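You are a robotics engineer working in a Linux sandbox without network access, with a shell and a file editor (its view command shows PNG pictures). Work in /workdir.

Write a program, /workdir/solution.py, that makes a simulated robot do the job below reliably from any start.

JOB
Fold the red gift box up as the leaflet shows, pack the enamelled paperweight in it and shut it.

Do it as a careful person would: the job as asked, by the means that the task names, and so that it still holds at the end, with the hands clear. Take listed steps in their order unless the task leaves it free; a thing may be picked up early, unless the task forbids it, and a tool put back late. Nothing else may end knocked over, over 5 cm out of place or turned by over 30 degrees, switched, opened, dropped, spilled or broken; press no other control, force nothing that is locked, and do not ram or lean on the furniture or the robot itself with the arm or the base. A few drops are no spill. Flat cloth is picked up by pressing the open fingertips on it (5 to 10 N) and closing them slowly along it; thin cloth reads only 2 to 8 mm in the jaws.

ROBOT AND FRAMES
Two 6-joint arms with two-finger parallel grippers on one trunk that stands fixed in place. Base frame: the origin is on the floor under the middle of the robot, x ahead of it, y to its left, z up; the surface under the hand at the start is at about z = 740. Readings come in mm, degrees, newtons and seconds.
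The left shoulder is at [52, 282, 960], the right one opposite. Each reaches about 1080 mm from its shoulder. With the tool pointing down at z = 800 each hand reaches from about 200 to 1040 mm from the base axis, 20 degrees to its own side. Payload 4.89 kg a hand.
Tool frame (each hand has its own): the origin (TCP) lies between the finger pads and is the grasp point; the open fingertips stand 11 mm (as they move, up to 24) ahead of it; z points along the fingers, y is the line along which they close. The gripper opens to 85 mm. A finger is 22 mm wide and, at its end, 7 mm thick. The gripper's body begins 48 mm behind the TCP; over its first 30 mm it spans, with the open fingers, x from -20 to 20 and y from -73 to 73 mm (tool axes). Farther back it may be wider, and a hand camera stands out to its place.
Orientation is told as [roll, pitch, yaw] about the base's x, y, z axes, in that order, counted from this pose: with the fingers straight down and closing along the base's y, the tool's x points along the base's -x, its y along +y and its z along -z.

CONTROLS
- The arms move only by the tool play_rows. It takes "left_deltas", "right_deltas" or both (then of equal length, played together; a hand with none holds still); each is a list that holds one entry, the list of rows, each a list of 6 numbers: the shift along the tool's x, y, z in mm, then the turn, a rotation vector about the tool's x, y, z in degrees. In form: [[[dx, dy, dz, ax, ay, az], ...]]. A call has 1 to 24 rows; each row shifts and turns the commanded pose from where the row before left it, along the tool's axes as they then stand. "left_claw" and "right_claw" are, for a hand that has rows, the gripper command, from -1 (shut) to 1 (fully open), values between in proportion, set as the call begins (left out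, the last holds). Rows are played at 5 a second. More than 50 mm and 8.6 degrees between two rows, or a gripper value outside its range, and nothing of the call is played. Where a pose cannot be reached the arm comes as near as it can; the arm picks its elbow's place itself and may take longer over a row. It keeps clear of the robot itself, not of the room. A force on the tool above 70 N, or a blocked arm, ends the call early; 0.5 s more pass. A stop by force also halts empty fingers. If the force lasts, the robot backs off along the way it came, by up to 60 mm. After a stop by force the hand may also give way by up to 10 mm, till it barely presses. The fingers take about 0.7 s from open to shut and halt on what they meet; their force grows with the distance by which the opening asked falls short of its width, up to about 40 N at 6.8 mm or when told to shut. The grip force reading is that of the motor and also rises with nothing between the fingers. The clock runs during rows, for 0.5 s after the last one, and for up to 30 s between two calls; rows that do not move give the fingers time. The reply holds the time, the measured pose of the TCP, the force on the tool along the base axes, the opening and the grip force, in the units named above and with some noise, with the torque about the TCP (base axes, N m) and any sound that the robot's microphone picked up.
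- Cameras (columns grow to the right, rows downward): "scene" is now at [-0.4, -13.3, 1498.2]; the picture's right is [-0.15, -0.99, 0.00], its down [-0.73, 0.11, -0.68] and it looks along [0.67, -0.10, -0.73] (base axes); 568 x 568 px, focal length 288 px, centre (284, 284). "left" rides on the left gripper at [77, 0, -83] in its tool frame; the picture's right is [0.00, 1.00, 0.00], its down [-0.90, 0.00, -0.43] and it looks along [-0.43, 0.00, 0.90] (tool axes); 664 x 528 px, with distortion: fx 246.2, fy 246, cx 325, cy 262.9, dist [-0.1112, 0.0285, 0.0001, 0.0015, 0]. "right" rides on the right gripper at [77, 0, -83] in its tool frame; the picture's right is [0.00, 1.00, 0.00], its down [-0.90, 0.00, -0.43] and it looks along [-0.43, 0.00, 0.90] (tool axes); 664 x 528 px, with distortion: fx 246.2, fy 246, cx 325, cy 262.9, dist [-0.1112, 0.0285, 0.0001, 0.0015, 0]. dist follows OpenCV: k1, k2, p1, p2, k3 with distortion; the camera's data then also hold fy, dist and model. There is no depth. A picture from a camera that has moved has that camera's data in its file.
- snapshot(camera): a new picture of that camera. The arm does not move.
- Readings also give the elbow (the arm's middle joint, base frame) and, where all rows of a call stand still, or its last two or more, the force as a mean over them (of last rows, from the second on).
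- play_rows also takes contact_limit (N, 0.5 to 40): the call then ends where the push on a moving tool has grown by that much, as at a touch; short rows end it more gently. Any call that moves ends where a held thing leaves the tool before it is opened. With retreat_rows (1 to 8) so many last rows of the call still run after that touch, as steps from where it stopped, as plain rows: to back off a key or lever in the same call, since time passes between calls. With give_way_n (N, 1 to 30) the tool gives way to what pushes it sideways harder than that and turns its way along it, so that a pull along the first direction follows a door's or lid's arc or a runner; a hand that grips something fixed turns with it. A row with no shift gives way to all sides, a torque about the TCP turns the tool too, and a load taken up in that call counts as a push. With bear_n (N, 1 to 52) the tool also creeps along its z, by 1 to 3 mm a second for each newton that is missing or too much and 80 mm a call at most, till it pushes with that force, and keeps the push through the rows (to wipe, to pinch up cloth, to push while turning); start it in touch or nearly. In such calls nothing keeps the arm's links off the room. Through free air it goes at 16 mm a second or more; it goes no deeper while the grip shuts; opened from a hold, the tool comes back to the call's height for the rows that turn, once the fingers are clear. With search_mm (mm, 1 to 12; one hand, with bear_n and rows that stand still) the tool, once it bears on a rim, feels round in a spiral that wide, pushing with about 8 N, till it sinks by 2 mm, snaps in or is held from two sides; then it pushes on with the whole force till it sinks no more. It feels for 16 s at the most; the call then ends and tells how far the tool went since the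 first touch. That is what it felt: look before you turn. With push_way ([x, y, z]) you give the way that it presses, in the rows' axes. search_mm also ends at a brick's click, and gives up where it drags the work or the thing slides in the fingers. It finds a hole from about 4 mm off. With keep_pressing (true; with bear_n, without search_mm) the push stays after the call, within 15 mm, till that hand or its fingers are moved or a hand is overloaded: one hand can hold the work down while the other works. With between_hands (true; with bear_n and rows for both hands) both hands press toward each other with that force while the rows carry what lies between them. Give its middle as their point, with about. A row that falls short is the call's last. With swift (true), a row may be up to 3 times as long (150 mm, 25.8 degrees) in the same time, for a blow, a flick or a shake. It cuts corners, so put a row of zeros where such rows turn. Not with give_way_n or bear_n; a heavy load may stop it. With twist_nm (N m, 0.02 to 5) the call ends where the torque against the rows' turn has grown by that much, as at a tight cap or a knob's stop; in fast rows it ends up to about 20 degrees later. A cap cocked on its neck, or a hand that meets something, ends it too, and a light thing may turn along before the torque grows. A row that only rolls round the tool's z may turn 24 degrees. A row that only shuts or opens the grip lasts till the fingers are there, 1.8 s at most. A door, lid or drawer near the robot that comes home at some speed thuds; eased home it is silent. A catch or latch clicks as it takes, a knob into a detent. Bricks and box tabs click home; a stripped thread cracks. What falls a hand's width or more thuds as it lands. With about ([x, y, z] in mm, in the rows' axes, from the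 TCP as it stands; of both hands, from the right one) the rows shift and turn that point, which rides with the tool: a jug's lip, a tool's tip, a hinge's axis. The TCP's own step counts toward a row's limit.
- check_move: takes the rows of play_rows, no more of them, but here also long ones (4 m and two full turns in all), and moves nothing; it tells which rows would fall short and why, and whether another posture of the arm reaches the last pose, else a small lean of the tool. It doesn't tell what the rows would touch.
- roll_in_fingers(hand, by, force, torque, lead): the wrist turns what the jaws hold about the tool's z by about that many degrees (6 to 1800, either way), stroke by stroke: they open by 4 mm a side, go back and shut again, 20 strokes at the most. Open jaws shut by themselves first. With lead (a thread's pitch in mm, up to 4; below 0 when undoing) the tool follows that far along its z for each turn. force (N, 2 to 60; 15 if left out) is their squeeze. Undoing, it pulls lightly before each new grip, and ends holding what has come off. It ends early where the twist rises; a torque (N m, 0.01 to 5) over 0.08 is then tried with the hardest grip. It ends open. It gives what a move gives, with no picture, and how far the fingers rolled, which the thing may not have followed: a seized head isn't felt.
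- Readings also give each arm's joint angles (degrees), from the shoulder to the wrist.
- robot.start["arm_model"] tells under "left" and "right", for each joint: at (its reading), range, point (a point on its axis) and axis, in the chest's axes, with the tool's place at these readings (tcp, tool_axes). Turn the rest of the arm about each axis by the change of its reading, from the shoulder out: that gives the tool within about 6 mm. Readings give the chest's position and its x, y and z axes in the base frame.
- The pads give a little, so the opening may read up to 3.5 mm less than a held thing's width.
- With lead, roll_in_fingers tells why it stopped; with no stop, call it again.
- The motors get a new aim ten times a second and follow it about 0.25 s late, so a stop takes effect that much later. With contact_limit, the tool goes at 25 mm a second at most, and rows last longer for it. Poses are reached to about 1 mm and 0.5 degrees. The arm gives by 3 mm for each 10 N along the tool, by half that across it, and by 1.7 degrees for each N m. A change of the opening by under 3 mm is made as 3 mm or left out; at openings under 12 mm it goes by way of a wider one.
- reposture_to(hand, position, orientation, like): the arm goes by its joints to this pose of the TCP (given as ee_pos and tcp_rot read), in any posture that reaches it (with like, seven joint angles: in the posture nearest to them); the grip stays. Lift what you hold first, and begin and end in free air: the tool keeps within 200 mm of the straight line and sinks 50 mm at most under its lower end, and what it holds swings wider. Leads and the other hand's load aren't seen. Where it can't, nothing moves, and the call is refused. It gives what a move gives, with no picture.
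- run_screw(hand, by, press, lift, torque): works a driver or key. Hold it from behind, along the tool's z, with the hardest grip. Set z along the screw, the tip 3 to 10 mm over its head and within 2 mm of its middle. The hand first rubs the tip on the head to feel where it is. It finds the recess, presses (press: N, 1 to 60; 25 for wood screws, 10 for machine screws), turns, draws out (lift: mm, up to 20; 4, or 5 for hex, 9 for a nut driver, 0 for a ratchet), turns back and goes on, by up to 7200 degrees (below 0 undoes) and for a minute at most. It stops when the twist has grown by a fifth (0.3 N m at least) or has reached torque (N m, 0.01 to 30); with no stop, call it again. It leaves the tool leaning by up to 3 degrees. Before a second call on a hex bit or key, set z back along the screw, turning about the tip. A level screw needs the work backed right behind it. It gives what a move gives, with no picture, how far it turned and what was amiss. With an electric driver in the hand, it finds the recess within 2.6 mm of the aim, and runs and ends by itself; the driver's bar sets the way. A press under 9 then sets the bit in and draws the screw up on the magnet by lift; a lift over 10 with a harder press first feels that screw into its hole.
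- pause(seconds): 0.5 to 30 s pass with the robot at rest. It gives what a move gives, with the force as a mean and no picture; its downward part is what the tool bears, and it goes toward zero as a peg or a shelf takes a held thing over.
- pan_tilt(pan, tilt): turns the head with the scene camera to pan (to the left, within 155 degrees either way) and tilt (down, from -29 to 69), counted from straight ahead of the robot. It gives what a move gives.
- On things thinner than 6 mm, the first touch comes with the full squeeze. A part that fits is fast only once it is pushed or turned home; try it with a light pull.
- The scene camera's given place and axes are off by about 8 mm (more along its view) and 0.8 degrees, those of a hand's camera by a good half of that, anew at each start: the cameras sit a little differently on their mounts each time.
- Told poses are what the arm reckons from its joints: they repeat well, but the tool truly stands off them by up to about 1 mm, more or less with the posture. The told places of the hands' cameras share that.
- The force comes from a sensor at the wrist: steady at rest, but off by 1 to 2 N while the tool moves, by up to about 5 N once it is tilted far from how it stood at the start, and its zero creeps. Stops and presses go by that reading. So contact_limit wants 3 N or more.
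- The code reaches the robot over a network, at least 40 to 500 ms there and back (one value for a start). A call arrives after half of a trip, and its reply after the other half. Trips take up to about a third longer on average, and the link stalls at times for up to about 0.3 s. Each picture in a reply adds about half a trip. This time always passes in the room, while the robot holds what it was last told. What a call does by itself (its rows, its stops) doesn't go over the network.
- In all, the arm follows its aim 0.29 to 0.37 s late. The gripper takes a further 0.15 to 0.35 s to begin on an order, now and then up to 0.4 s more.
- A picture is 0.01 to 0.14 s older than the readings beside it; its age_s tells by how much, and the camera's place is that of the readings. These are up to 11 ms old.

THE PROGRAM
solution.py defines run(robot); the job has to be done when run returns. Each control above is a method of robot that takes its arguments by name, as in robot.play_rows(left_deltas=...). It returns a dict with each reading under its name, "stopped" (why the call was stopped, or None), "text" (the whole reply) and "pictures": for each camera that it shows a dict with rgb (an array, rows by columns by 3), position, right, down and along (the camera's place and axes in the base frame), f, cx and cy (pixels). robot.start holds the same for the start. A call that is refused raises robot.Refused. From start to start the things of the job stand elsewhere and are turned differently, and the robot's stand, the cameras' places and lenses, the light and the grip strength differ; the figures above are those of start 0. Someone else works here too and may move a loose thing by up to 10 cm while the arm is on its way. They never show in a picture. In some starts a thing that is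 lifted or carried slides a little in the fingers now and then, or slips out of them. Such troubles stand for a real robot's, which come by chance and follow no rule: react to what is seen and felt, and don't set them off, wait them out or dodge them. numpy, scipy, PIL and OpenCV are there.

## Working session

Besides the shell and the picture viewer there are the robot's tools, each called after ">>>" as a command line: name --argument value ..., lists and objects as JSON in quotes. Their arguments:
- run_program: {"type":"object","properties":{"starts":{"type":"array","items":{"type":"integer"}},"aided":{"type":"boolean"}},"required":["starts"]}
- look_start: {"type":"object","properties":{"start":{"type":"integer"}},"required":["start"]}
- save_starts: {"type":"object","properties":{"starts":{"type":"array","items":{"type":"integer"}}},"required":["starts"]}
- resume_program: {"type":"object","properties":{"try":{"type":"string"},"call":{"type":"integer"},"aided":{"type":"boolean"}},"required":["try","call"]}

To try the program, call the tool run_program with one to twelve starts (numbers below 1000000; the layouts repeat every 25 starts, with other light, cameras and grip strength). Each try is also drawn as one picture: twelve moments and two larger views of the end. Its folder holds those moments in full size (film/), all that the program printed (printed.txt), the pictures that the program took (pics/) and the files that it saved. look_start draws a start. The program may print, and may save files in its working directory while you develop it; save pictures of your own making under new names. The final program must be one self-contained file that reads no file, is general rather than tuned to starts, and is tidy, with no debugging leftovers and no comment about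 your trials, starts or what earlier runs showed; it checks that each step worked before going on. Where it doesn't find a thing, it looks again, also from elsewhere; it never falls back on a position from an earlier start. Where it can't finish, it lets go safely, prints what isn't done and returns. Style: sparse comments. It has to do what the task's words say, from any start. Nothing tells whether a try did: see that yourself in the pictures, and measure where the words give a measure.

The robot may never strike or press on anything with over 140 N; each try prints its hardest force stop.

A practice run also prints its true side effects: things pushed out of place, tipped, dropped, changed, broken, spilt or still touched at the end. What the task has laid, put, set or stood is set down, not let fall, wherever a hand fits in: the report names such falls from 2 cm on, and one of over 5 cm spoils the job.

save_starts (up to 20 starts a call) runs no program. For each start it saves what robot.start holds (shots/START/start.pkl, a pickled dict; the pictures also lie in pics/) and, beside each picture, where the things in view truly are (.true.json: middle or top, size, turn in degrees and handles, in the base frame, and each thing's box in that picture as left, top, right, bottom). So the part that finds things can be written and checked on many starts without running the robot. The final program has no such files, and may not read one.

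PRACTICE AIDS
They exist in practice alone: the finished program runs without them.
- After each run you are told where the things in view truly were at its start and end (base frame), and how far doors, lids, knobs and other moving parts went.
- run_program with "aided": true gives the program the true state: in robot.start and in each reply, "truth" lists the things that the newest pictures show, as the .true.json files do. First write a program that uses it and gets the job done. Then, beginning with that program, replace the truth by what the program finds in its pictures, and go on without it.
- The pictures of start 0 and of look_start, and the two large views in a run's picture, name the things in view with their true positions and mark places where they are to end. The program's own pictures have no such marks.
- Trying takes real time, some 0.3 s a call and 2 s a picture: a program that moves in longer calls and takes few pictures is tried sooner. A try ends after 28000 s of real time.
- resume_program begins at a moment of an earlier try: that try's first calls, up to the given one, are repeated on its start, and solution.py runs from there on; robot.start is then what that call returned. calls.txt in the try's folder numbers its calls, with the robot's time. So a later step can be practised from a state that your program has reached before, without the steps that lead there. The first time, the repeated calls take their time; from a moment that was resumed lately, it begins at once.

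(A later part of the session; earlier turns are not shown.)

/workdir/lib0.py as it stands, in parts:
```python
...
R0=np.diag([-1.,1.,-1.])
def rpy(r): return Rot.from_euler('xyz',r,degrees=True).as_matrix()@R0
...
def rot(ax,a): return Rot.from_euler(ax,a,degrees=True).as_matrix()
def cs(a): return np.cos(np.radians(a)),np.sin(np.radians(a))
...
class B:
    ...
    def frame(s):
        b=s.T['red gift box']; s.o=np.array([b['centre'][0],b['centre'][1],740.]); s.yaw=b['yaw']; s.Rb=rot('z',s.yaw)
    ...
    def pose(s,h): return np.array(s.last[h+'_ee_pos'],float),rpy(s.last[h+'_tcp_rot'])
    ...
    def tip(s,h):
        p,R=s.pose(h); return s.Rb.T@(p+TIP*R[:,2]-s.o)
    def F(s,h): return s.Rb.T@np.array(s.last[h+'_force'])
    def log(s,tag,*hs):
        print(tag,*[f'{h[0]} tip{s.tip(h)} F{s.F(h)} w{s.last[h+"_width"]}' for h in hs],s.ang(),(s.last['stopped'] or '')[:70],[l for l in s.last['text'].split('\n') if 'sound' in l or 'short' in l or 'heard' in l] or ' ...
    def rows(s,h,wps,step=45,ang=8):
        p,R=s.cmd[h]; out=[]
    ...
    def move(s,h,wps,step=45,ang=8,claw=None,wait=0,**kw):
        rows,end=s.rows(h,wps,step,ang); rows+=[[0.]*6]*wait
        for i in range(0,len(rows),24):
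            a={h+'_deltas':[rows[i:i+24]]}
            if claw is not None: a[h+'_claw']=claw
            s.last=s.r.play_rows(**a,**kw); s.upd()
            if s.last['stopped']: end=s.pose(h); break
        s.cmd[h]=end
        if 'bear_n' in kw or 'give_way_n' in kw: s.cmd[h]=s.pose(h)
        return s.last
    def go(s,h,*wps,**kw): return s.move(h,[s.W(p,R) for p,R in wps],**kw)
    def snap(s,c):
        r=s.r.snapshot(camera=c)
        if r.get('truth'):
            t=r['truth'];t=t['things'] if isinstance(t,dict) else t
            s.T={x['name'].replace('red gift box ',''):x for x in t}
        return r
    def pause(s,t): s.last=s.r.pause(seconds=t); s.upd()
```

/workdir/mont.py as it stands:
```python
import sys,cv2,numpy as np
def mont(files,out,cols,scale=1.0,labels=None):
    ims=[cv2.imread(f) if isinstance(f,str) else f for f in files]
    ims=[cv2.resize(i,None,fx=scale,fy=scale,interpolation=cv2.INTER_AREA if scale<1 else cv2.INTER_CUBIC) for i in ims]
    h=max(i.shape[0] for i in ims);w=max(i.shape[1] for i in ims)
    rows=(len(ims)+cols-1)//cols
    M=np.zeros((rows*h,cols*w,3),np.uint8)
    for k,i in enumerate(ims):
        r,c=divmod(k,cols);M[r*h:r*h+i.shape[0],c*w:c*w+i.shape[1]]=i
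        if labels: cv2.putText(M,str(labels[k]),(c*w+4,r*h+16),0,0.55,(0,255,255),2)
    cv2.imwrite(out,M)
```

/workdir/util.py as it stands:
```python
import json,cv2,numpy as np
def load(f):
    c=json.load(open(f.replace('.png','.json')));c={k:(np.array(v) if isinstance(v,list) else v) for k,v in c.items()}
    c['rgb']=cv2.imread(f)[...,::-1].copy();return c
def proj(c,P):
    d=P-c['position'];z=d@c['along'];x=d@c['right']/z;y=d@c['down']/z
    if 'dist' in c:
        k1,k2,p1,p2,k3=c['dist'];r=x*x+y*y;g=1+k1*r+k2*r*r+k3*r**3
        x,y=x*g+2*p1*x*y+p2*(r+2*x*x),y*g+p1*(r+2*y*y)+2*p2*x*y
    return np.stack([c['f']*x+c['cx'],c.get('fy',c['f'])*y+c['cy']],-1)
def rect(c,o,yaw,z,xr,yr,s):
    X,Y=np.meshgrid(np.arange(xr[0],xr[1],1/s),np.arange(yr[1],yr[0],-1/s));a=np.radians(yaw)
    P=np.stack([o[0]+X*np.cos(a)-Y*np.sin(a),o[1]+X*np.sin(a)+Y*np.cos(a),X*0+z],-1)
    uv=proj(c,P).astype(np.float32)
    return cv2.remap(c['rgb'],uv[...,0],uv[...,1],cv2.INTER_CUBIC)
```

>>> resume_program --try "runs/006_start4" --call 25 --aided true

```text
start 4: the program ran to its end; ended at 174 s after 26 calls; force stops 0; side effects: gift is still touched; picture: runs/008_start4/film.png
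truly, at the start (base frame, mm): red gift box middle [720.0, 64.0, 741.0], turned -113.0 degrees; enamelled paperweight middle [793.0, -244.0, 751.0], turned -22.0 degrees; red gift box inside top [722.0, 63.0, 743.0], turned -113.0 degrees; red gift box left front ear middle [690.0, 199.0, 741.0], turned to -0.0 degrees (shut 90.0, open 0.0); red gift box inner wall middle [602.0, 113.0, 741.0], turned to 0.0 degrees (shut 90.0, open 0.0); red gift box wall top middle [625.0, 104.0, 741.0], turned to -0.0 degrees (shut 90.0, open 0.0); red gift box front wall middle [648.0, 94.0, 741.0], turned to -0.0 degrees (shut 90.0, open 0.0); red gift box left side middle [764.0, 168.0, 741.0], turned to 0.0 degrees (shut 90.0, open 0.0); red gift box left back ear middle [835.0, 138.0, 741.0], turned to 0.0 degrees (shut 90.0, open 0.0); red gift box right front ear middle [602.0, -9.0, 741.0], turned to -0.0 degrees (shut 90.0, open 0.0); red gift box back wall middle [792.0, 33.0, 741.0], turned to -0.0 degrees (shut 90.0, open 0.0); red gift box right side middle [676.0, -41.0, 741.0], turned to 0.0 degrees (shut 90.0, open 0.0); red gift box right back ear middle [748.0, -70.0, 741.0], turned to 0.0 degrees (shut 90.0, open 0.0); red gift box right lid wing middle [822.0, -90.0, 741.0], turned to 0.0 degrees (shut 90.0, open 0.0); red gift box left lid wing middle [902.0, 99.0, 741.0], turned to 0.0 degrees (shut 90.0, open 0.0); red gift box lid middle [860.0, 5.0, 741.0], turned to -0.0 degrees (shut 90.0, open 0.0)
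truly, at the end (base frame, mm): red gift box middle [721.0, 60.0, 741.0], turned -113.0 degrees; enamelled paperweight middle [793.0, -244.0, 751.0], turned -22.0 degrees; red gift box inside top [723.0, 60.0, 743.0], turned -113.0 degrees; red gift box right side middle [686.0, -23.0, 763.0], turned to 92.2 degrees (shut 90.0, open 0.0); red gift box right front ear middle [611.0, -11.0, 764.0], turned to -39.6 degrees (shut 90.0, open 0.0); red gift box left side middle [765.0, 165.0, 742.0], turned to 0.2 degrees (shut 90.0, open 0.0); red gift box right back ear middle [747.0, -65.0, 763.0], turned to -39.7 degrees (shut 90.0, open 0.0); red gift box back wall middle [794.0, 30.0, 741.0], turned to 0.1 degrees (shut 90.0, open 0.0); red gift box front wall middle [649.0, 91.0, 742.0], turned to 0.0 degrees (shut 90.0, open 0.0); red gift box left back ear middle [837.0, 134.0, 742.0], turned to 0.2 degrees (shut 90.0, open 0.0); red gift box wall top middle [626.0, 100.0, 742.0], turned to -0.0 degrees (shut 90.0, open 0.0); red gift box left front ear middle [691.0, 196.0, 742.0], turned to 0.0 degrees (shut 90.0, open 0.0); red gift box inner wall middle [604.0, 110.0, 742.0], turned to -0.0 degrees (shut 90.0, open 0.0); red gift box lid middle [861.0, 2.0, 742.0], turned to -0.1 degrees (shut 90.0, open 0.0); red gift box right lid wing middle [824.0, -94.0, 742.0], turned to -0.0 degrees (shut 90.0, open 0.0); red gift box left lid wing middle [903.0, 95.0, 742.0], turned to -0.0 degrees (shut 90.0, open 0.0)
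truly, parts that move: red gift box left front ear turns from 90 (shut) to 0 (open) degrees: -0 at the start, -0 to -0 on the way, 0 at the end; red gift box inner wall turns from 90 (shut) to 0 (open) degrees: 0 at the start, 0 to 0 on the way, -0 at the end; red gift box wall top turns from 90 (shut) to 0 (open) degrees: -0 at the start, -0 to -0 on the way, -0 at the end; red gift box front wall turns from 90 (shut) to 0 (open) degrees: -0 at the start, -0 to -0 on the way, 0 at the end; red gift box left side turns from 90 (shut) to 0 (open) degrees: 0 at the start, 0 to 0.2 on the way, 0.2 at the end; red gift box left back ear turns from 90 (shut) to 0 (open) degrees: 0 at the start, 0 to 0.2 on the way, 0.2 at the end; red gift box right front ear turns from 90 (shut) to 0 (open) degrees: -0 at the start, -78.3 to -0 on the way, -39.6 at the end; red gift box back wall turns from 90 (shut) to 0 (open) degrees: -0 at the start, -0 to 0.2 on the way, 0.1 at the end
60 r tip[125.9  -0.4  29.3] F[4.2 0.4 0.1] w0.0 rs=59 | [721.0, 62.0, 741.0] -113.0 t0  
   rel r tip[144.1  -0.4   3.1] F[-0.1 -0.2 -0.2] w0.0 rs=29 | [721.0, 62.0, 741.0] -113.0 t0  
90 r tip[104.2  -0.7  35.2] F[ 3.3 -0.2  1.1] w0.0 rs=90 | [721.0, 62.0, 741.0] -113.0 t0  
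   rel r tip[139.5  -0.4  13.7] F[ 0.3  0.  -0.4] w0.0 rs=46 | [721.0, 62.0, 741.0] -113.0 t0  
90 r tip[104.2  -0.6  35. ] F[ 3.3 -0.1  1.2] w0.0 rs=90 | [721.0, 62.0, 741.0] -113.0 t0  
held r tip[104.3  -0.2  34.8] F[2.9 0.5 0.8] w0.0 rs=90 | [721.0, 61.0, 741.0] -113.0 t0  
   rel r tip[139.9  -0.3  13.7] F[ 0.2 -0.  -0.3] w0.0 rs=52 | [721.0, 61.0, 741.0] -113.0 t0  
90 r tip[104.3  -0.3  35. ] F[3.1 0.2 0.9] w0.0 rs=91 | [721.0, 61.0, 741.0] -113.0 t0  
   rel r tip[139.9  -0.4  13.9] F[ 0.   0.  -0.4] w0.0 rs=52 | [721.0, 61.0, 741.0] -113.0 t0  
105 r tip[95.5 -0.3 34.5] F[3.  1.4 0.1] w0.0 rs=105 | [721.0, 61.0, 741.0] -113.0 t0  
   rel r tip[137.4  -0.3  18.2] F[0.  0.  0.1] w0.0 rs=57 | [721.0, 61.0, 741.0] -113.0 t0  
120 r tip[87.6 -0.3 31.7] F[ 3.5 -0.6 -0.1] w0.0 rs=120 | [721.0, 61.0, 741.0] -113.0 t0  
   rel r tip[133.1  -0.8  22.6] F[ 0.  -0.3 -0.2] w0.0 rs=64 | [721.0, 61.0, 741.0] -113.0 t0  
135 r tip[80.2 -0.3 26.9] F[ 2.8 -1.4  1.3] w0.0 rs=134 | [721.0, 61.0, 741.0] -113.0 t0  
   rel r tip[129.1  -0.2  26. ] F[-0.3  0.1 -0.6] w0.0 rs=73 | [721.0, 61.0, 741.0] -113.0 t0  
150 r tip[76.2  0.1 22.4] F[ 8.4 -0.9  6.9] w0.0 rs=144 rbe=-20 rfe=-20 | [721.0, 61.0, 741.0] -113.0 t0  
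   rel r tip[124.8  -0.6  28.9] F[-0.1 -0.1 -0.4] w0.0 rs=80 rfe=-7 rbe=-7 | [721.0, 61.0, 741.0] -113.0 t0  
165 r tip[72.1 -0.3 16.2] F[ 8.  -2.6 10.1] w0.0 rs=156 rfe=-60 rbe=-60 | [721.0, 61.0, 741.0] -113.0 t0  
   rel r tip[119.6  -0.3  31.1] F[-0.1  0.2 -0.6] w0.0 rs=87 rfe=-33 rbe=-33 | [721.0, 61.0, 741.0] -113.0 t0  
175 r tip[71.1 -0.  13.4] F[11.5 -1.7 16.5] w0.0 rs=161 rfe=-78 rbe=-78 | [721.0, 61.0, 741.0] -113.0 t0  
   rel r tip[117.7  -0.1  32.2] F[ 0.5  0.2 -0.8] w0.0 rs=92 rfe=-40 rbe=-40 | [721.0, 61.0, 741.0] -113.0 t0  
30s r tip[117.7  -0.1  32.2] F[ 0.2 -0.4 -0.6] w0.0 rs=92 rfe=-40 rbe=-40 | [721.0, 60.0, 741.0] -113.0 t0
```

```bash
cd /workdir; cat > exp.py <<'E'
def run(robot):
    b=B(robot)
    # left camera looks horizontally towards -y
    RL=rot('z',-90)@rot('y',-45)@R0
    b.move('left',[([620,130,960],RL)],claw=1,wait=2)
    out=[]
    for yaw,claws in ((90,(1,0,-1)),(0,(-1,))):
        b.move('right',[([620,-40,950],rpy([0,0,yaw]))],wait=2)
        for c in claws:
            b.move('right',[],claw=c,wait=6)
            p=robot.snapshot(camera='left')['pictures']['left']
            out.append((p,b.pose('right'),b.last['right_width']))
    pickle.dump(out,open('/workdir/tmp/grip.pkl','wb'))
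    for w in np.linspace(-1,1,9):
        b.move('right',[],claw=float(w),wait=6); print(w,b.last['right_width'],end='; ')
    for y in (60,20,0,-20,-40):
        rows,_=b.rows('left',[([620,y+60,950],rpy([0,0,0]))],step=1000,ang=180)
        print(y+100,robot.check_move(left_deltas=[rows])['text'][:400])
E
cat lib0.py exp.py > solution.py
```

```text
(no output)
```

>>> run_program --starts '[4]'

```text
start 4: the program ran to its end; ended at 49 s after 25 calls; force stops 0; side effects: none; picture: runs/009_start4/film.png
truly, at the start (base frame, mm): red gift box middle [720.0, 64.0, 741.0], turned -113.0 degrees; enamelled paperweight middle [793.0, -244.0, 751.0], turned -22.0 degrees; red gift box inside top [722.0, 63.0, 743.0], turned -113.0 degrees; red gift box left front ear middle [690.0, 199.0, 741.0], turned to -0.0 degrees (shut 90.0, open 0.0); red gift box inner wall middle [602.0, 113.0, 741.0], turned to 0.0 degrees (shut 90.0, open 0.0); red gift box wall top middle [625.0, 104.0, 741.0], turned to -0.0 degrees (shut 90.0, open 0.0); red gift box front wall middle [648.0, 94.0, 741.0], turned to -0.0 degrees (shut 90.0, open 0.0); red gift box left side middle [764.0, 168.0, 741.0], turned to 0.0 degrees (shut 90.0, open 0.0); red gift box left back ear middle [835.0, 138.0, 741.0], turned to 0.0 degrees (shut 90.0, open 0.0); red gift box right front ear middle [602.0, -9.0, 741.0], turned to -0.0 degrees (shut 90.0, open 0.0); red gift box back wall middle [792.0, 33.0, 741.0], turned to -0.0 degrees (shut 90.0, open 0.0); red gift box right side middle [676.0, -41.0, 741.0], turned to 0.0 degrees (shut 90.0, open 0.0); red gift box right back ear middle [748.0, -70.0, 741.0], turned to 0.0 degrees (shut 90.0, open 0.0); red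 gift box right lid wing middle [822.0, -90.0, 741.0], turned to 0.0 degrees (shut 90.0, open 0.0); red gift box left lid wing middle [902.0, 99.0, 741.0], turned to 0.0 degrees (shut 90.0, open 0.0); red gift box lid middle [860.0, 5.0, 741.0], turned to -0.0 degrees (shut 90.0, open 0.0)
truly, at the end (base frame, mm): red gift box middle [720.0, 64.0, 741.0], turned -113.0 degrees; enamelled paperweight middle [793.0, -244.0, 751.0], turned -22.0 degrees; red gift box inside top [722.0, 63.0, 743.0], turned -113.0 degrees; red gift box right front ear middle [602.0, -9.0, 741.0], turned to -0.0 degrees (shut 90.0, open 0.0); red gift box right side middle [676.0, -41.0, 741.0], turned to 0.0 degrees (shut 90.0, open 0.0); red gift box inner wall middle [602.0, 113.0, 741.0], turned to 0.0 degrees (shut 90.0, open 0.0); red gift box wall top middle [625.0, 104.0, 741.0], turned to -0.0 degrees (shut 90.0, open 0.0); red gift box front wall middle [648.0, 94.0, 741.0], turned to -0.0 degrees (shut 90.0, open 0.0); red gift box left front ear middle [690.0, 199.0, 741.0], turned to -0.0 degrees (shut 90.0, open 0.0); red gift box right back ear middle [748.0, -70.0, 741.0], turned to 0.0 degrees (shut 90.0, open 0.0); red gift box left side middle [764.0, 168.0, 741.0], turned to 0.0 degrees (shut 90.0, open 0.0); red gift box back wall middle [792.0, 33.0, 741.0], turned to -0.0 degrees (shut 90.0, open 0.0); red gift box right lid wing middle [822.0, -90.0, 741.0], turned to 0.0 degrees (shut 90.0, open 0.0); red gift box left back ear middle [835.0, 138.0, 741.0], turned to 0.0 degrees (shut 90.0, open 0.0); red gift box lid middle [860.0, 5.0, 741.0], turned to -0.0 degrees (shut 90.0, open 0.0); red gift box left lid wing middle [902.0, 99.0, 741.0], turned to 0.0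 degrees (shut 90.0, open 0.0)
truly, parts that move: red gift box left front ear turns from 90 (shut) to 0 (open) degrees: -0 at the start, -0 to -0 on the way, -0 at the end; red gift box inner wall turns from 90 (shut) to 0 (open) degrees: 0 at the start, 0 to 0 on the way, 0 at the end; red gift box wall top turns from 90 (shut) to 0 (open) degrees: -0 at the start, -0 to -0 on the way, -0 at the end; red gift box front wall turns from 90 (shut) to 0 (open) degrees: -0 at the start, -0 to -0 on the way, -0 at the end; red gift box left side turns from 90 (shut) to 0 (open) degrees: 0 at the start, 0 to 0 on the way, 0 at the end; red gift box left back ear turns from 90 (shut) to 0 (open) degrees: 0 at the start, 0 to 0 on the way, 0 at the end; red gift box right front ear turns from 90 (shut) to 0 (open) degrees: -0 at the start, -0 to -0 on the way, -0 at the end; red gift box back wall turns from 90 (shut) to 0 (open) degrees: -0 at the start, -0 to -0 on the way, -0 at the end
-1.0 0.0; -0.75 10.6; -0.5 20.9; -0.25 31.9; 0.0 42.9; 0.25 52.8; 0.5 63.8; 0.75 74.9; 1.0 84.7; 160 every row is in reach
120 every row is in reach
100 every row is in reach
80 every row is in reach
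60 left hand would fall short: row 1 (row 1: the arm would meet the other arm; short by 8.0 mm and 7.0 degrees; no clear posture reaches the last pose from here; it does with the tool turned by [-15.0, 0.0, 0.0] degrees about the base axes)
```

```bash
cd /workdir; python3 - <<'E'
from util import *
import pickle
out=pickle.load(open('tmp/grip.pkl','rb'))
ims=[]
for k,(c,(p,R),w) in enumerate(out):
    s=2.2
    U,V=np.meshgrid(np.arange(-110,110,1/s),np.arange(-200,40,1/s))
    ax=R[:,1] if k<3 else R[:,0]
    P=p+U[...,None]*ax+V[...,None]*R[:,2]
    uv=proj(c,P).astype(np.float32)
    i=cv2.remap(c['rgb'],uv[...,0],uv[...,1],cv2.INTER_CUBIC)[...,::-1].copy()
    i=(255*(i/255.)**0.6).astype(np.uint8)
    for u in range(-100,110,20): cv2.line(i,(int((u+110)*s),0),(int((u+110)*s),999),(255,255,0),1);cv2.putText(i,str(u),(int((u+110)*s),12),0,.35,(0,0,255),1)
    for v in range(-200,40,20): cv2.line(i,(0,int((v+200)*s)),(999,int((v+200)*s)),(255,255,0),1);cv2.putText(i,str(v),(0,int((v+200)*s)),0,.35,(0,0,255),1)
    ims.append(i)
cv2.imwrite('tmp/a.png',np.hstack(ims))
E
```

```text
(no output)
```

View /workdir/tmp/a.png

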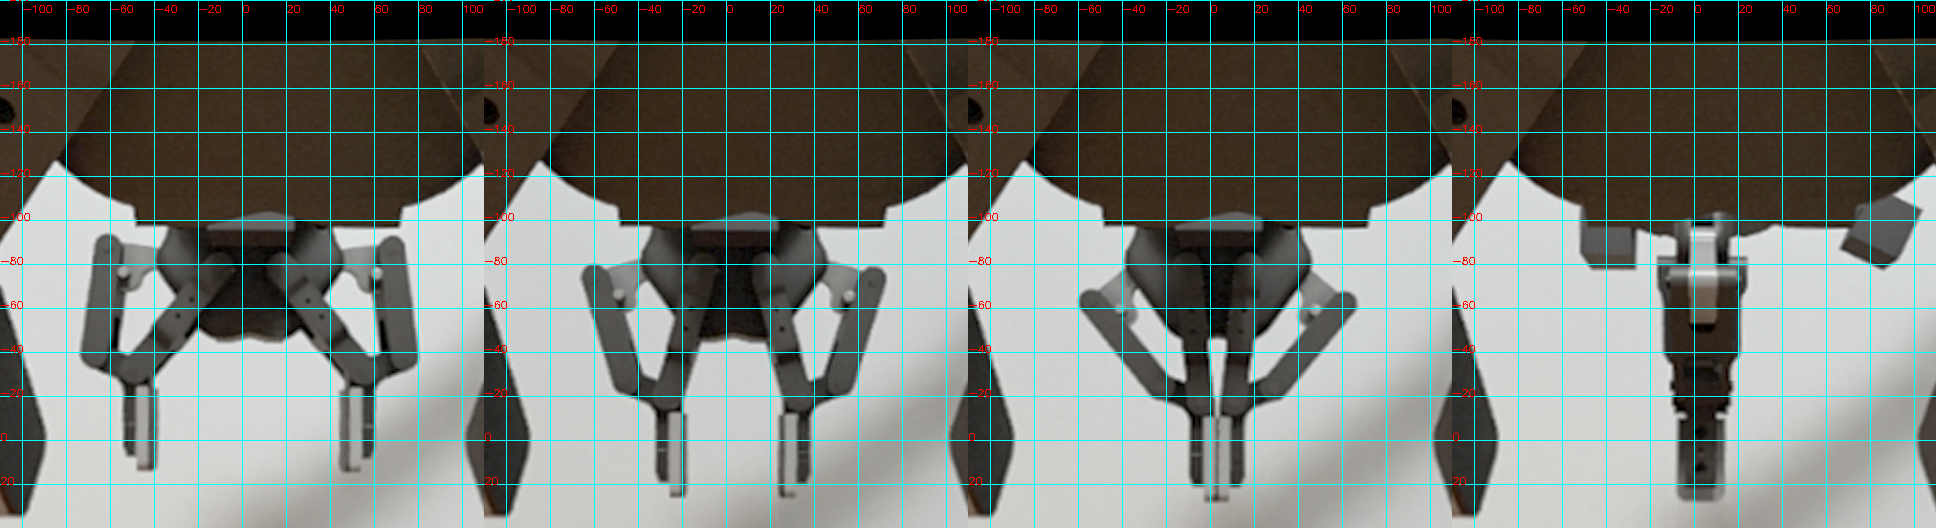

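```bash
cd /workdir; python3 - <<'E'
from util import *
from mont import *
ims=[]
for s in range(25):
    c=load(f'shots/{s}/pics/000_scene.png')
    i=rect(c,(0,0),-90,740,(-700,700),(100,1400),0.25)[...,::-1].copy()
    for v in range(200,1400,200): cv2.line(i,(0,int((1400-v)/4)),(350,int((1400-v)/4)),(255,255,0),1);cv2.putText(i,str(v),(0,int((1400-v)/4)),0,.35,(0,0,255),1)
    cv2.line(i,(175,0),(175,400),(255,255,0),1)
    ims.append(i)
mont(ims,'tmp/m.png',5,1,list(range(25)))
E
```

```text
(no output)
```

View /workdir/tmp/m.png

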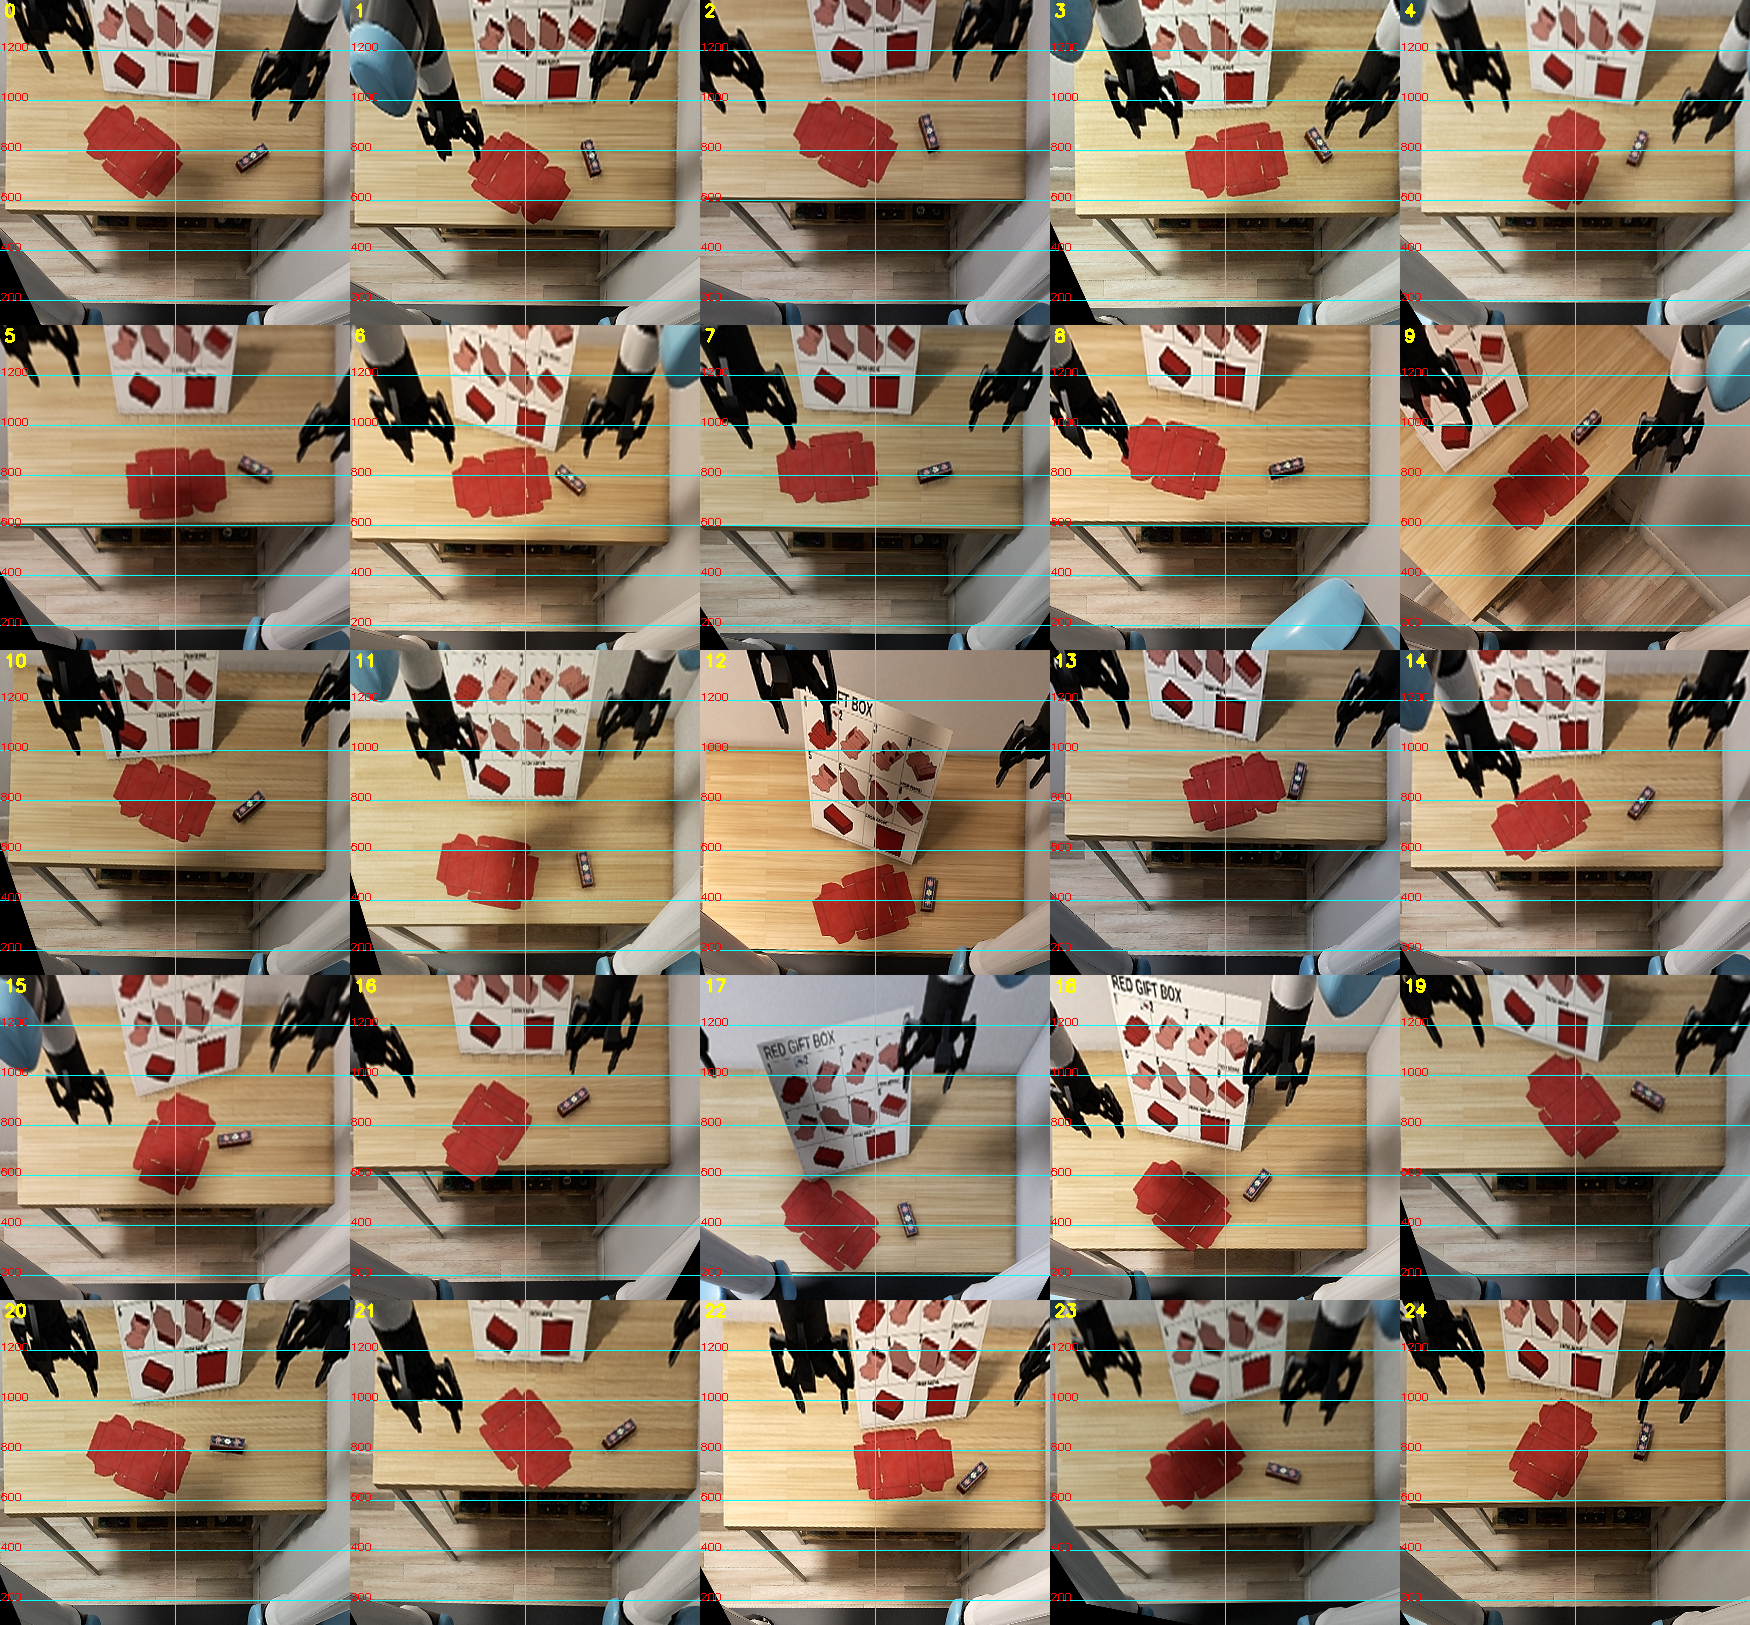

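```bash
cd /workdir; head -9 runs/006_start4/calls.txt; cat >> lib0.py <<'E'

def tool(az,lean=(0,0)):
    """camera azimuth az (box frame), top of the tool leaning towards lean (degrees)"""
    R=rot('z',az-180)@R0
    return Rot.from_rotvec([-lean[1],lean[0],0],degrees=True).as_matrix()@R
PIV={'left side':(-91.5,0),'right side':(91.5,0),'front wall':(0,-56.5),'back wall':(0,56.5)}
def frame2(b):
    t=b.T['red gift box']; b.frame()
    P=[(0,0)];Q=[t['centre'][:2]]
    for n,p in PIV.items():
        if n in b.T: P.append(p);Q.append(b.T[n]['pivot'][:2])
    P=np.array(P,float);Q=np.array(Q,float)
    a=[np.radians(t['yaw'])]
    if len(P)>2:
        H=(P-P.mean(0)).T@(Q-Q.mean(0)); a.append(np.arctan2(H[0,1]-H[1,0],H[0,0]+H[1,1]))
    b.yaw=np.degrees(np.angle(np.exp(1j*np.array(a)).sum())); b.Rb=rot('z',b.yaw)
    b.o[:2]=(Q-P@b.Rb[:2,:2].T).mean(0)
def sync(b,h): b.cmd[h]=b.pose(h)
def hold(b,h,xy,R,force=30,z0=110):
    b.go(h,((*xy,z0),R),((*xy,16),R),claw=-1)
    b.go(h,((*xy,-5),R),contact_limit=4,step=3)
    p=b.tip(h); Rw=b.Rb@R
    C=R@np.diag([.15,.15,.3])@R.T
    d=C@np.array([0,0,-force]); q,Q=b.cmd[h]
    b.move(h,[(q+b.Rb@d,Q)],wait=2,step=4)
    for i in range(2):
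        e=b.F(h)-[0,0,force]
        if np.abs(e).max()<3: break
        b.move(h,[(b.cmd[h][0]+b.Rb@C@e,Q)],wait=2)
    b.log('hold',h)
def up(b,h,z=110):
    p=b.tip(h); R=b.Rb.T@b.cmd[h][1]
    b.go(h,((p[0],p[1],z),R))
def lift_edge(b,h,hinge,d,L,R,top=50,N=15,z0=110):
    hinge=np.array([*hinge,0.]);d=np.array([*d,0.]);Z=np.array([0,0,1.])
    at=lambda u,z:(hinge+d*(u+11)+Z*z,R)
    b.go(h,at(L+7,z0),at(L+7,8),claw=-1)
    b.go(h,at(L+7,-5),contact_limit=3,step=2); z=b.tip(h)[2]
    b.go(h,at(L-8,z-.5),contact_limit=5,step=2); b.log('edge',h)
    u=(b.tip(h)-hinge)@d-11; u0=u-L
    def arc(a,N):
        c,s=cs(a); return at(u0+L*c+1.2*s-N*c*.3,z-.5+L*s+1.2*(1-c)-N*s*.4+min(a/15,1)*1.2*c)
    b.go(h,arc(0,N),step=2); b.log('pre',h)
    b.go(h,*[arc(a,N) for a in np.arange(0,top+.1,3.5)]); b.log('lifted',h)
    c,s=cs(top)
    b.go(h,at(L*c+8,L*s+8),at(L+7,L*s+8),at(L+7,3),wait=1); b.log('rel',h)
    return u0
def push_over(b,h,hinge,d,L,R,a0,a1,r=34,dwell=0):
    hinge=np.array([*hinge,0.]);d=np.array([*d,0.]);Z=np.array([0,0,1.])
    at=lambda u,z:(hinge+d*(u+11)+Z*z,R)
    def push(a):
        c,s=cs(a)
        if a<=90: return at((L-1)*c+s,max(1.4+(L-1)*s-(L-1-r),2))
        return at(r*c+1.35*s,1.4+r*s-1.35*c)
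    b.go(h,*[push(a) for a in np.arange(a1,a0-7,-7.5)[::-1]],wait=2); b.log('over',h)
    if dwell: b.pause(dwell)
    b.go(h,*[push(a) for a in np.arange(a1,min(a1/2,75)-10,-15)]); b.log('back',h)
def ear(b,h,sx,sy):
    R=tool(-90 if h=='right' else 90)
    w=56.; f1=lambda x,y,z=12:((sx*(x+w/2),sy*y,z),R)     # x: pad face of the inner finger
    b.go(h,f1(124,92,110),claw=w/42.5-1)
    b.go(h,f1(124,92))
    b.go(h,f1(100,92),f1(80,88),f1(66,76),f1(60,64),f1(58,45),f1(58,30),step=10,wait=1); b.log('ear',h)
    b.go(h,f1(93-w/2,26),wait=4,claw=-1); b.log('pinch',h); print(b.last[h+'_gripper_force'])
    b.pause(2)
    b.go(h,f1(93-w/2,26),wait=3,claw=w/42.5-1); 
    b.go(h,f1(93-w/2,26,110)); b.log('done',h)
E
cat > exp.py <<'E'
def run(robot):
    b=B(robot); frame2(b); print(b.o,b.yaw)
    b.go('right',((-160,-100,150),tool(180)),claw=-1)
    hold(b,'left',(10,0),tool(90,(25,12)))
    R=tool(180)
    lift_edge(b,'right',(-91.5,0),(-1,0),43.3,R)
    push_over(b,'right',(-91.5,0),(-1,0),43.3,R,20,135,dwell=5)
    b.snap('right');b.snap('left');b.snap('scene')
    up(b,'right')
    ear(b,'right',-1,-1); b.snap('right')
    ear(b,'right',-1,1); b.snap('right'); b.snap('left'); b.log('end')
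E
cat lib0.py exp.py > solution.py
```

```text
1 3.9 s play_rows
2 7.1 s play_rows
3 8.5 s play_rows
4 10.7 s play_rows
5 12.8 s play_rows
6 14.8 s play_rows
7 17.0 s play_rows
8 18.5 s play_rows
9 19.9 s play_rows
```

>>> run_program --starts '[3]' --aided true

```text
start 3: the program ran to its end; ended at 70 s after 36 calls; force stops 0; side effects: none; picture: runs/010_start3/film.png
truly, at the start (base frame, mm): red gift box middle [755.0, -94.0, 741.0], turned 10.0 degrees; enamelled paperweight middle [799.0, -370.0, 751.0], turned -147.0 degrees; red gift box inside top [755.0, -93.0, 743.0], turned 10.0 degrees; red gift box left front ear middle [657.0, -193.0, 741.0], turned to -0.0 degrees (shut 90.0, open 0.0); red gift box left lid wing middle [628.0, 40.0, 741.0], turned to 0.0 degrees (shut 90.0, open 0.0); red gift box left side middle [643.0, -114.0, 741.0], turned to 0.0 degrees (shut 90.0, open 0.0); red gift box inner wall middle [777.0, -220.0, 741.0], turned to -0.0 degrees (shut 90.0, open 0.0); red gift box lid flap middle [717.0, 122.0, 741.0], turned to 0.0 degrees (shut 90.0, open 0.0); red gift box wall top middle [772.0, -196.0, 741.0], turned to -0.0 degrees (shut 90.0, open 0.0); red gift box front wall middle [768.0, -172.0, 741.0], turned to -0.0 degrees (shut 90.0, open 0.0); red gift box left back ear middle [630.0, -37.0, 741.0], turned to 0.0 degrees (shut 90.0, open 0.0); red gift box lid middle [729.0, 55.0, 741.0], turned to -0.0 degrees (shut 90.0, open 0.0); red gift box back wall middle [741.0, -17.0, 741.0], turned to -0.0 degrees (shut 90.0, open 0.0); red gift box right lid wing middle [830.0, 75.0, 741.0], turned to 0.0 degrees (shut 90.0, open 0.0); red gift box right front ear middle [880.0, -154.0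, 741.0], turned to -0.0 degrees (shut 90.0, open 0.0)
truly, at the end (base frame, mm): red gift box middle [760.0, -93.0, 741.0], turned 10.0 degrees; enamelled paperweight middle [799.0, -370.0, 751.0], turned -147.0 degrees; red gift box inside top [760.0, -91.0, 743.0], turned 10.0 degrees; red gift box back wall middle [746.0, -16.0, 742.0], turned to 0.0 degrees (shut 90.0, open 0.0); red gift box front wall middle [774.0, -170.0, 741.0], turned to 0.0 degrees (shut 90.0, open 0.0); red gift box left side middle [649.0, -113.0, 741.0], turned to -0.0 degrees (shut 90.0, open 0.0); red gift box right side middle [871.0, -73.0, 741.0], turned to -0.0 degrees (shut 90.0, open 0.0); red gift box wall top middle [778.0, -194.0, 741.0], turned to 0.0 degrees (shut 90.0, open 0.0); red gift box left back ear middle [635.0, -37.0, 742.0], turned to 0.0 degrees (shut 90.0, open 0.0); red gift box right back ear middle [857.0, 4.0, 742.0], turned to 0.0 degrees (shut 90.0, open 0.0); red gift box inner wall middle [783.0, -218.0, 741.0], turned to 0.0 degrees (shut 90.0, open 0.0); red gift box right front ear middle [886.0, -152.0, 742.0], turned to 0.0 degrees (shut 90.0, open 0.0); red gift box lid middle [733.0, 56.0, 742.0], turned to -0.0 degrees (shut 90.0, open 0.0); red gift box left front ear middle [663.0, -192.0, 742.0], turned to 0.0 degrees (shut 90.0, open 0.0); red gift box left lid wing middle [632.0, 40.0, 741.0], turned to 0.0 degrees (shut 90.0, open 0.0); red gift box right lid wing middle [833.0, 77.0, 741.0], turned to 0.0 degrees (shut 90.0, open 0.0)
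truly, parts that move: red gift box left front ear turns from 90 (shut) to 0 (open) degrees: -0 at the start, -0 to -0 on the way, 0 at the end; red gift box left lid wing turns from 90 (shut) to 0 (open) degrees: 0 at the start, 0 to 0 on the way, 0 at the end; red gift box left side turns from 90 (shut) to 0 (open) degrees: 0 at the start, 0 to 0 on the way, -0 at the end; red gift box inner wall turns from 90 (shut) to 0 (open) degrees: -0 at the start, -0 to -0 on the way, 0 at the end; red gift box lid flap turns from 90 (shut) to 0 (open) degrees: 0 at the start, 0 to 0 on the way, 0 at the end; red gift box wall top turns from 90 (shut) to 0 (open) degrees: -0 at the start, -0 to -0 on the way, 0 at the end; red gift box front wall turns from 90 (shut) to 0 (open) degrees: -0 at the start, -0 to -0 on the way, 0 at the end; red gift box left back ear turns from 90 (shut) to 0 (open) degrees: 0 at the start, 0 to 0 on the way, 0 at the end
[754.8 -94.3 740. ] 9.905544270887725
hold l tip[ 1.3  3.5 68.1] F[-1.1  0.9  1.9] w0.0  | [755.0, -94.0, 741.0] 10.0 t0  
edge r tip[-145.8   -0.2   -0.4] F[-0.1  0.1  0.6] w0.0  | [758.0, -93.0, 742.0] 10.0 t0 stopped in row 6 (right hand): the force on the tool changed by as muc 
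pre r tip[-141.6   -0.    -0.3] F[-2.2 -0.3  3.2] w0.0  | [759.0, -93.0, 741.0] 10.0 t0  
lifted r tip[-129.3    0.3   27.5] F[-0.4  0.2 -0.5] w0.0  | [760.0, -93.0, 741.0] 10.0 t0  
rel r tip[-152.7    0.4    2.2] F[-0.6  0.   0.2] w0.0  | [760.0, -93.0, 741.0] 10.0 t0  
over r tip[-79.5   0.6  25.5] F[-0.6  0.3  0.1] w0.0  | [760.0, -93.0, 741.0] 10.0 t0  
back r tip[-124.2   -0.2   29.5] F[ 0.1 -0.  -0.2] w0.0  | [760.0, -93.0, 741.0] 10.0 t0  
ear r tip[-85.3 -30.5  11.2] F[-0.2 -0.3 -0.2] w56.4  | [760.0, -93.0, 741.0] 10.0 t0  
pinch r tip[-92.9 -25.8  10.7] F[ 0.2 -0.2  0.4] w0.0  | [760.0, -93.0, 741.0] 10.0 t0  
22.5
done r tip[-92.6 -26.  109.4] F[-0.7 -0.1  0.2] w56.4  | [760.0, -93.0, 741.0] 10.0 t0  
ear r tip[-85.9  30.2  11.5] F[-0.1  0.3  0. ] w56.4  | [760.0, -93.0, 741.0] 10.0 t0  
pinch r tip[-92.7  26.2  11. ] F[0.  0.  0.2] w0.0  | [760.0, -93.0, 741.0] 10.0 t0  
21.2
done r tip[-92.4  26.  109.1] F[-0.6  0.4 -0.4] w56.8  | [760.0, -93.0, 741.0] 10.0 t0  
end  | [760.0, -93.0, 741.0] 10.0 t0
```

```bash
cd /workdir; python3 - <<'E'
s=open('lib0.py').read()
s=s.replace("""            if s.last['stopped']: end=s.pose(h); break
""","""            if s.last['stopped']:
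                end=s.pose(h)
                if 'contact_limit' not in kw: print('STOP',s.last['stopped'])
                break
        extra=[l for l in s.last['text'].split('\\n') if not l.startswith(('clock','left_','right_','chest','head','left j','right j','stopped'))]
        if extra: print('TEXT',extra)
""").replace(""",[l for l in s.last['text'].split('\\n') if 'sound' in l or 'short' in l or 'heard' in l] or '')""",")")
open('lib0.py','w').write(s)
E
cat > exp.py <<'E'
def run(robot):
    b=B(robot); frame2(b); print(b.o,b.yaw)
    b.go('right',((-160,-100,150),tool(180)),claw=-1)
    hold(b,'left',(10,0),tool(90,(25,12)))
    print(b.last['text'])
    b.snap('scene');b.snap('right')
E
cat lib0.py exp.py > solution.py
```

```text
(no output)
```

>>> run_program --starts '[3]' --aided true

```text
start 3: the program ran to its end; ended at 12 s after 8 calls; force stops 0; side effects: none; picture: runs/011_start3/film.png
truly, at the start (base frame, mm): red gift box middle [755.0, -94.0, 741.0], turned 10.0 degrees; enamelled paperweight middle [799.0, -370.0, 751.0], turned -147.0 degrees; red gift box inside top [755.0, -93.0, 743.0], turned 10.0 degrees; red gift box left front ear middle [657.0, -193.0, 741.0], turned to -0.0 degrees (shut 90.0, open 0.0); red gift box left lid wing middle [628.0, 40.0, 741.0], turned to 0.0 degrees (shut 90.0, open 0.0); red gift box left side middle [643.0, -114.0, 741.0], turned to 0.0 degrees (shut 90.0, open 0.0); red gift box inner wall middle [777.0, -220.0, 741.0], turned to -0.0 degrees (shut 90.0, open 0.0); red gift box lid flap middle [717.0, 122.0, 741.0], turned to 0.0 degrees (shut 90.0, open 0.0); red gift box wall top middle [772.0, -196.0, 741.0], turned to -0.0 degrees (shut 90.0, open 0.0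); red gift box front wall middle [768.0, -172.0, 741.0], turned to -0.0 degrees (shut 90.0, open 0.0); red gift box left back ear middle [630.0, -37.0, 741.0], turned to 0.0 degrees (shut 90.0, open 0.0); red gift box lid middle [729.0, 55.0, 741.0], turned to -0.0 degrees (shut 90.0, open 0.0); red gift box back wall middle [741.0, -17.0, 741.0], turned to -0.0 degrees (shut 90.0, open 0.0); red gift box right lid wing middle [830.0, 75.0, 741.0], turned to 0.0 degrees (shut 90.0, open 0.0); red gift box right front ear middle [880.0, -154.0, 741.0], turned to -0.0 degrees (shut 90.0, open 0.0)
truly, at the end (base frame, mm): red gift box middle [755.0, -94.0, 741.0], turned 10.0 degrees; enamelled paperweight middle [799.0, -370.0, 751.0], turned -147.0 degrees; red gift box inside top [755.0, -93.0, 743.0], turned 10.0 degrees; red gift box back wall middle [741.0, -17.0, 741.0], turned to -0.0 degrees (shut 90.0, open 0.0); red gift box front wall middle [768.0, -172.0, 741.0], turned to -0.0 degrees (shut 90.0, open 0.0); red gift box right side middle [866.0, -75.0, 741.0], turned to 0.0 degrees (shut 90.0, open 0.0); red gift box wall top middle [772.0, -196.0, 741.0], turned to -0.0 degrees (shut 90.0, open 0.0); red gift box right back ear middle [853.0, 1.0, 741.0], turned to 0.0 degrees (shut 90.0, open 0.0); red gift box left side middle [643.0, -114.0, 741.0], turned to 0.0 degrees (shut 90.0, open 0.0); red gift box right front ear middle [880.0, -154.0, 741.0], turned to -0.0 degrees (shut 90.0, open 0.0); red gift box inner wall middle [777.0, -220.0, 741.0], turned to -0.0 degrees (shut 90.0, open 0.0); red gift box left back ear middle [630.0, -37.0, 741.0], turned to 0.0 degrees (shut 90.0, open 0.0); red gift box lid middle [729.0, 55.0, 741.0],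 turned to -0.0 degrees (shut 90.0, open 0.0); red gift box left front ear middle [657.0, -193.0, 741.0], turned to -0.0 degrees (shut 90.0, open 0.0); red gift box right lid wing middle [830.0, 75.0, 741.0], turned to 0.0 degrees (shut 90.0, open 0.0); red gift box left lid wing middle [628.0, 40.0, 741.0], turned to 0.0 degrees (shut 90.0, open 0.0)
truly, parts that move: red gift box left front ear turns from 90 (shut) to 0 (open) degrees: -0 at the start, -0 to -0 on the way, -0 at the end; red gift box left lid wing turns from 90 (shut) to 0 (open) degrees: 0 at the start, 0 to 0 on the way, 0 at the end; red gift box left side turns from 90 (shut) to 0 (open) degrees: 0 at the start, 0 to 0 on the way, 0 at the end; red gift box inner wall turns from 90 (shut) to 0 (open) degrees: -0 at the start, -0 to -0 on the way, -0 at the end; red gift box lid flap turns from 90 (shut) to 0 (open) degrees: 0 at the start, 0 to 0 on the way, 0 at the end; red gift box wall top turns from 90 (shut) to 0 (open) degrees: -0 at the start, -0 to -0 on the way, -0 at the end; red gift box front wall turns from 90 (shut) to 0 (open) degrees: -0 at the start, -0 to -0 on the way, -0 at the end; red gift box left back ear turns from 90 (shut) to 0 (open) degrees: 0 at the start, 0 to 0 on the way, 0 at the end
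[754.8 -94.3 740. ] 9.905544270887725
TEXT ['left hand out of reach, approached as far as the arm can: row 11 (row 11: joint 3 at its end (1 is at the shoulder); short by 8.0 mm and 2.0 degrees)']
hold l tip[ 1.4  2.9 68.2] F[-0.9  0.6  1.7] w0.0  | [755.0, -94.0, 741.0] 10.0 t0 
clock: 11.6
left_ee_pos: [764.4, -84.7, 829.6]
left_tcp_rot: [-24.9, -11.1, -75.9]
left_force: [-1.0, 0.4, 1.7]
left_mean force: [-0.83, 0.11, 1.81]
left_ft_torque: [0.04, -0.31, 0.04]
left_width: 0.0
left_gripper_force: 15.0
left_joint angles: [20.5, 73.7, 0.0, 17.3, 75.5, 67.5, -61.0]
left_elbow: [440.1, 271.0, 1078.9]
right_ee_pos: [614.1, -220.5, 913.9]
right_tcp_rot: [0.0, -0.1, 9.9]
right_force: [0.1, 0.1, 0.2]
right_mean force: [0.0, 0.14, 0.16]
right_ft_torque: [-0.03, -0.02, -0.03]
right_width: 0.0
right_gripper_force: 22.5
right_joint angles: [6.6, 19.1, 0.0, 102.5, 121.8, 90.0, -3.3]
right_elbow: [198.0, -397.1, 1361.9]
left joints allow a turn about the tool's z of: [110.0, -230.0]
chest position: [-0.0, 0.1, 960.0]
chest axes: [[1.0, 0.0, 0.0], [0.0, 1.0, 0.0], [0.0, 0.0, 1.0]]
head pan, tilt: [-11.8, 44.0]
```

```bash
cd /workdir; cat > show.py <<'E'
import sys,glob
from mont import *
d=sorted(glob.glob('/workdir/runs/*'))[-1] if sys.argv[1]=='-' else glob.glob(f'/workdir/runs/{sys.argv[1]}*')[0]
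f=sorted(glob.glob(d+'/pics/*.png'))
sel=sys.argv[2] if len(sys.argv)>2 else '3:'
f=eval(f'f[{sel}]') if ':' in sel else [f[int(i)] for i in sel.split(',')]
cols=int(sys.argv[3]) if len(sys.argv)>3 else 3
sc=float(sys.argv[4]) if len(sys.argv)>4 else 0.8
mont(f,'/workdir/tmp/a.png',min(cols,len(f)),sc,[x.split('/')[-1][:-4] for x in f])
E
python3 show.py - 3: 2 1
```

```text
(no output)
```

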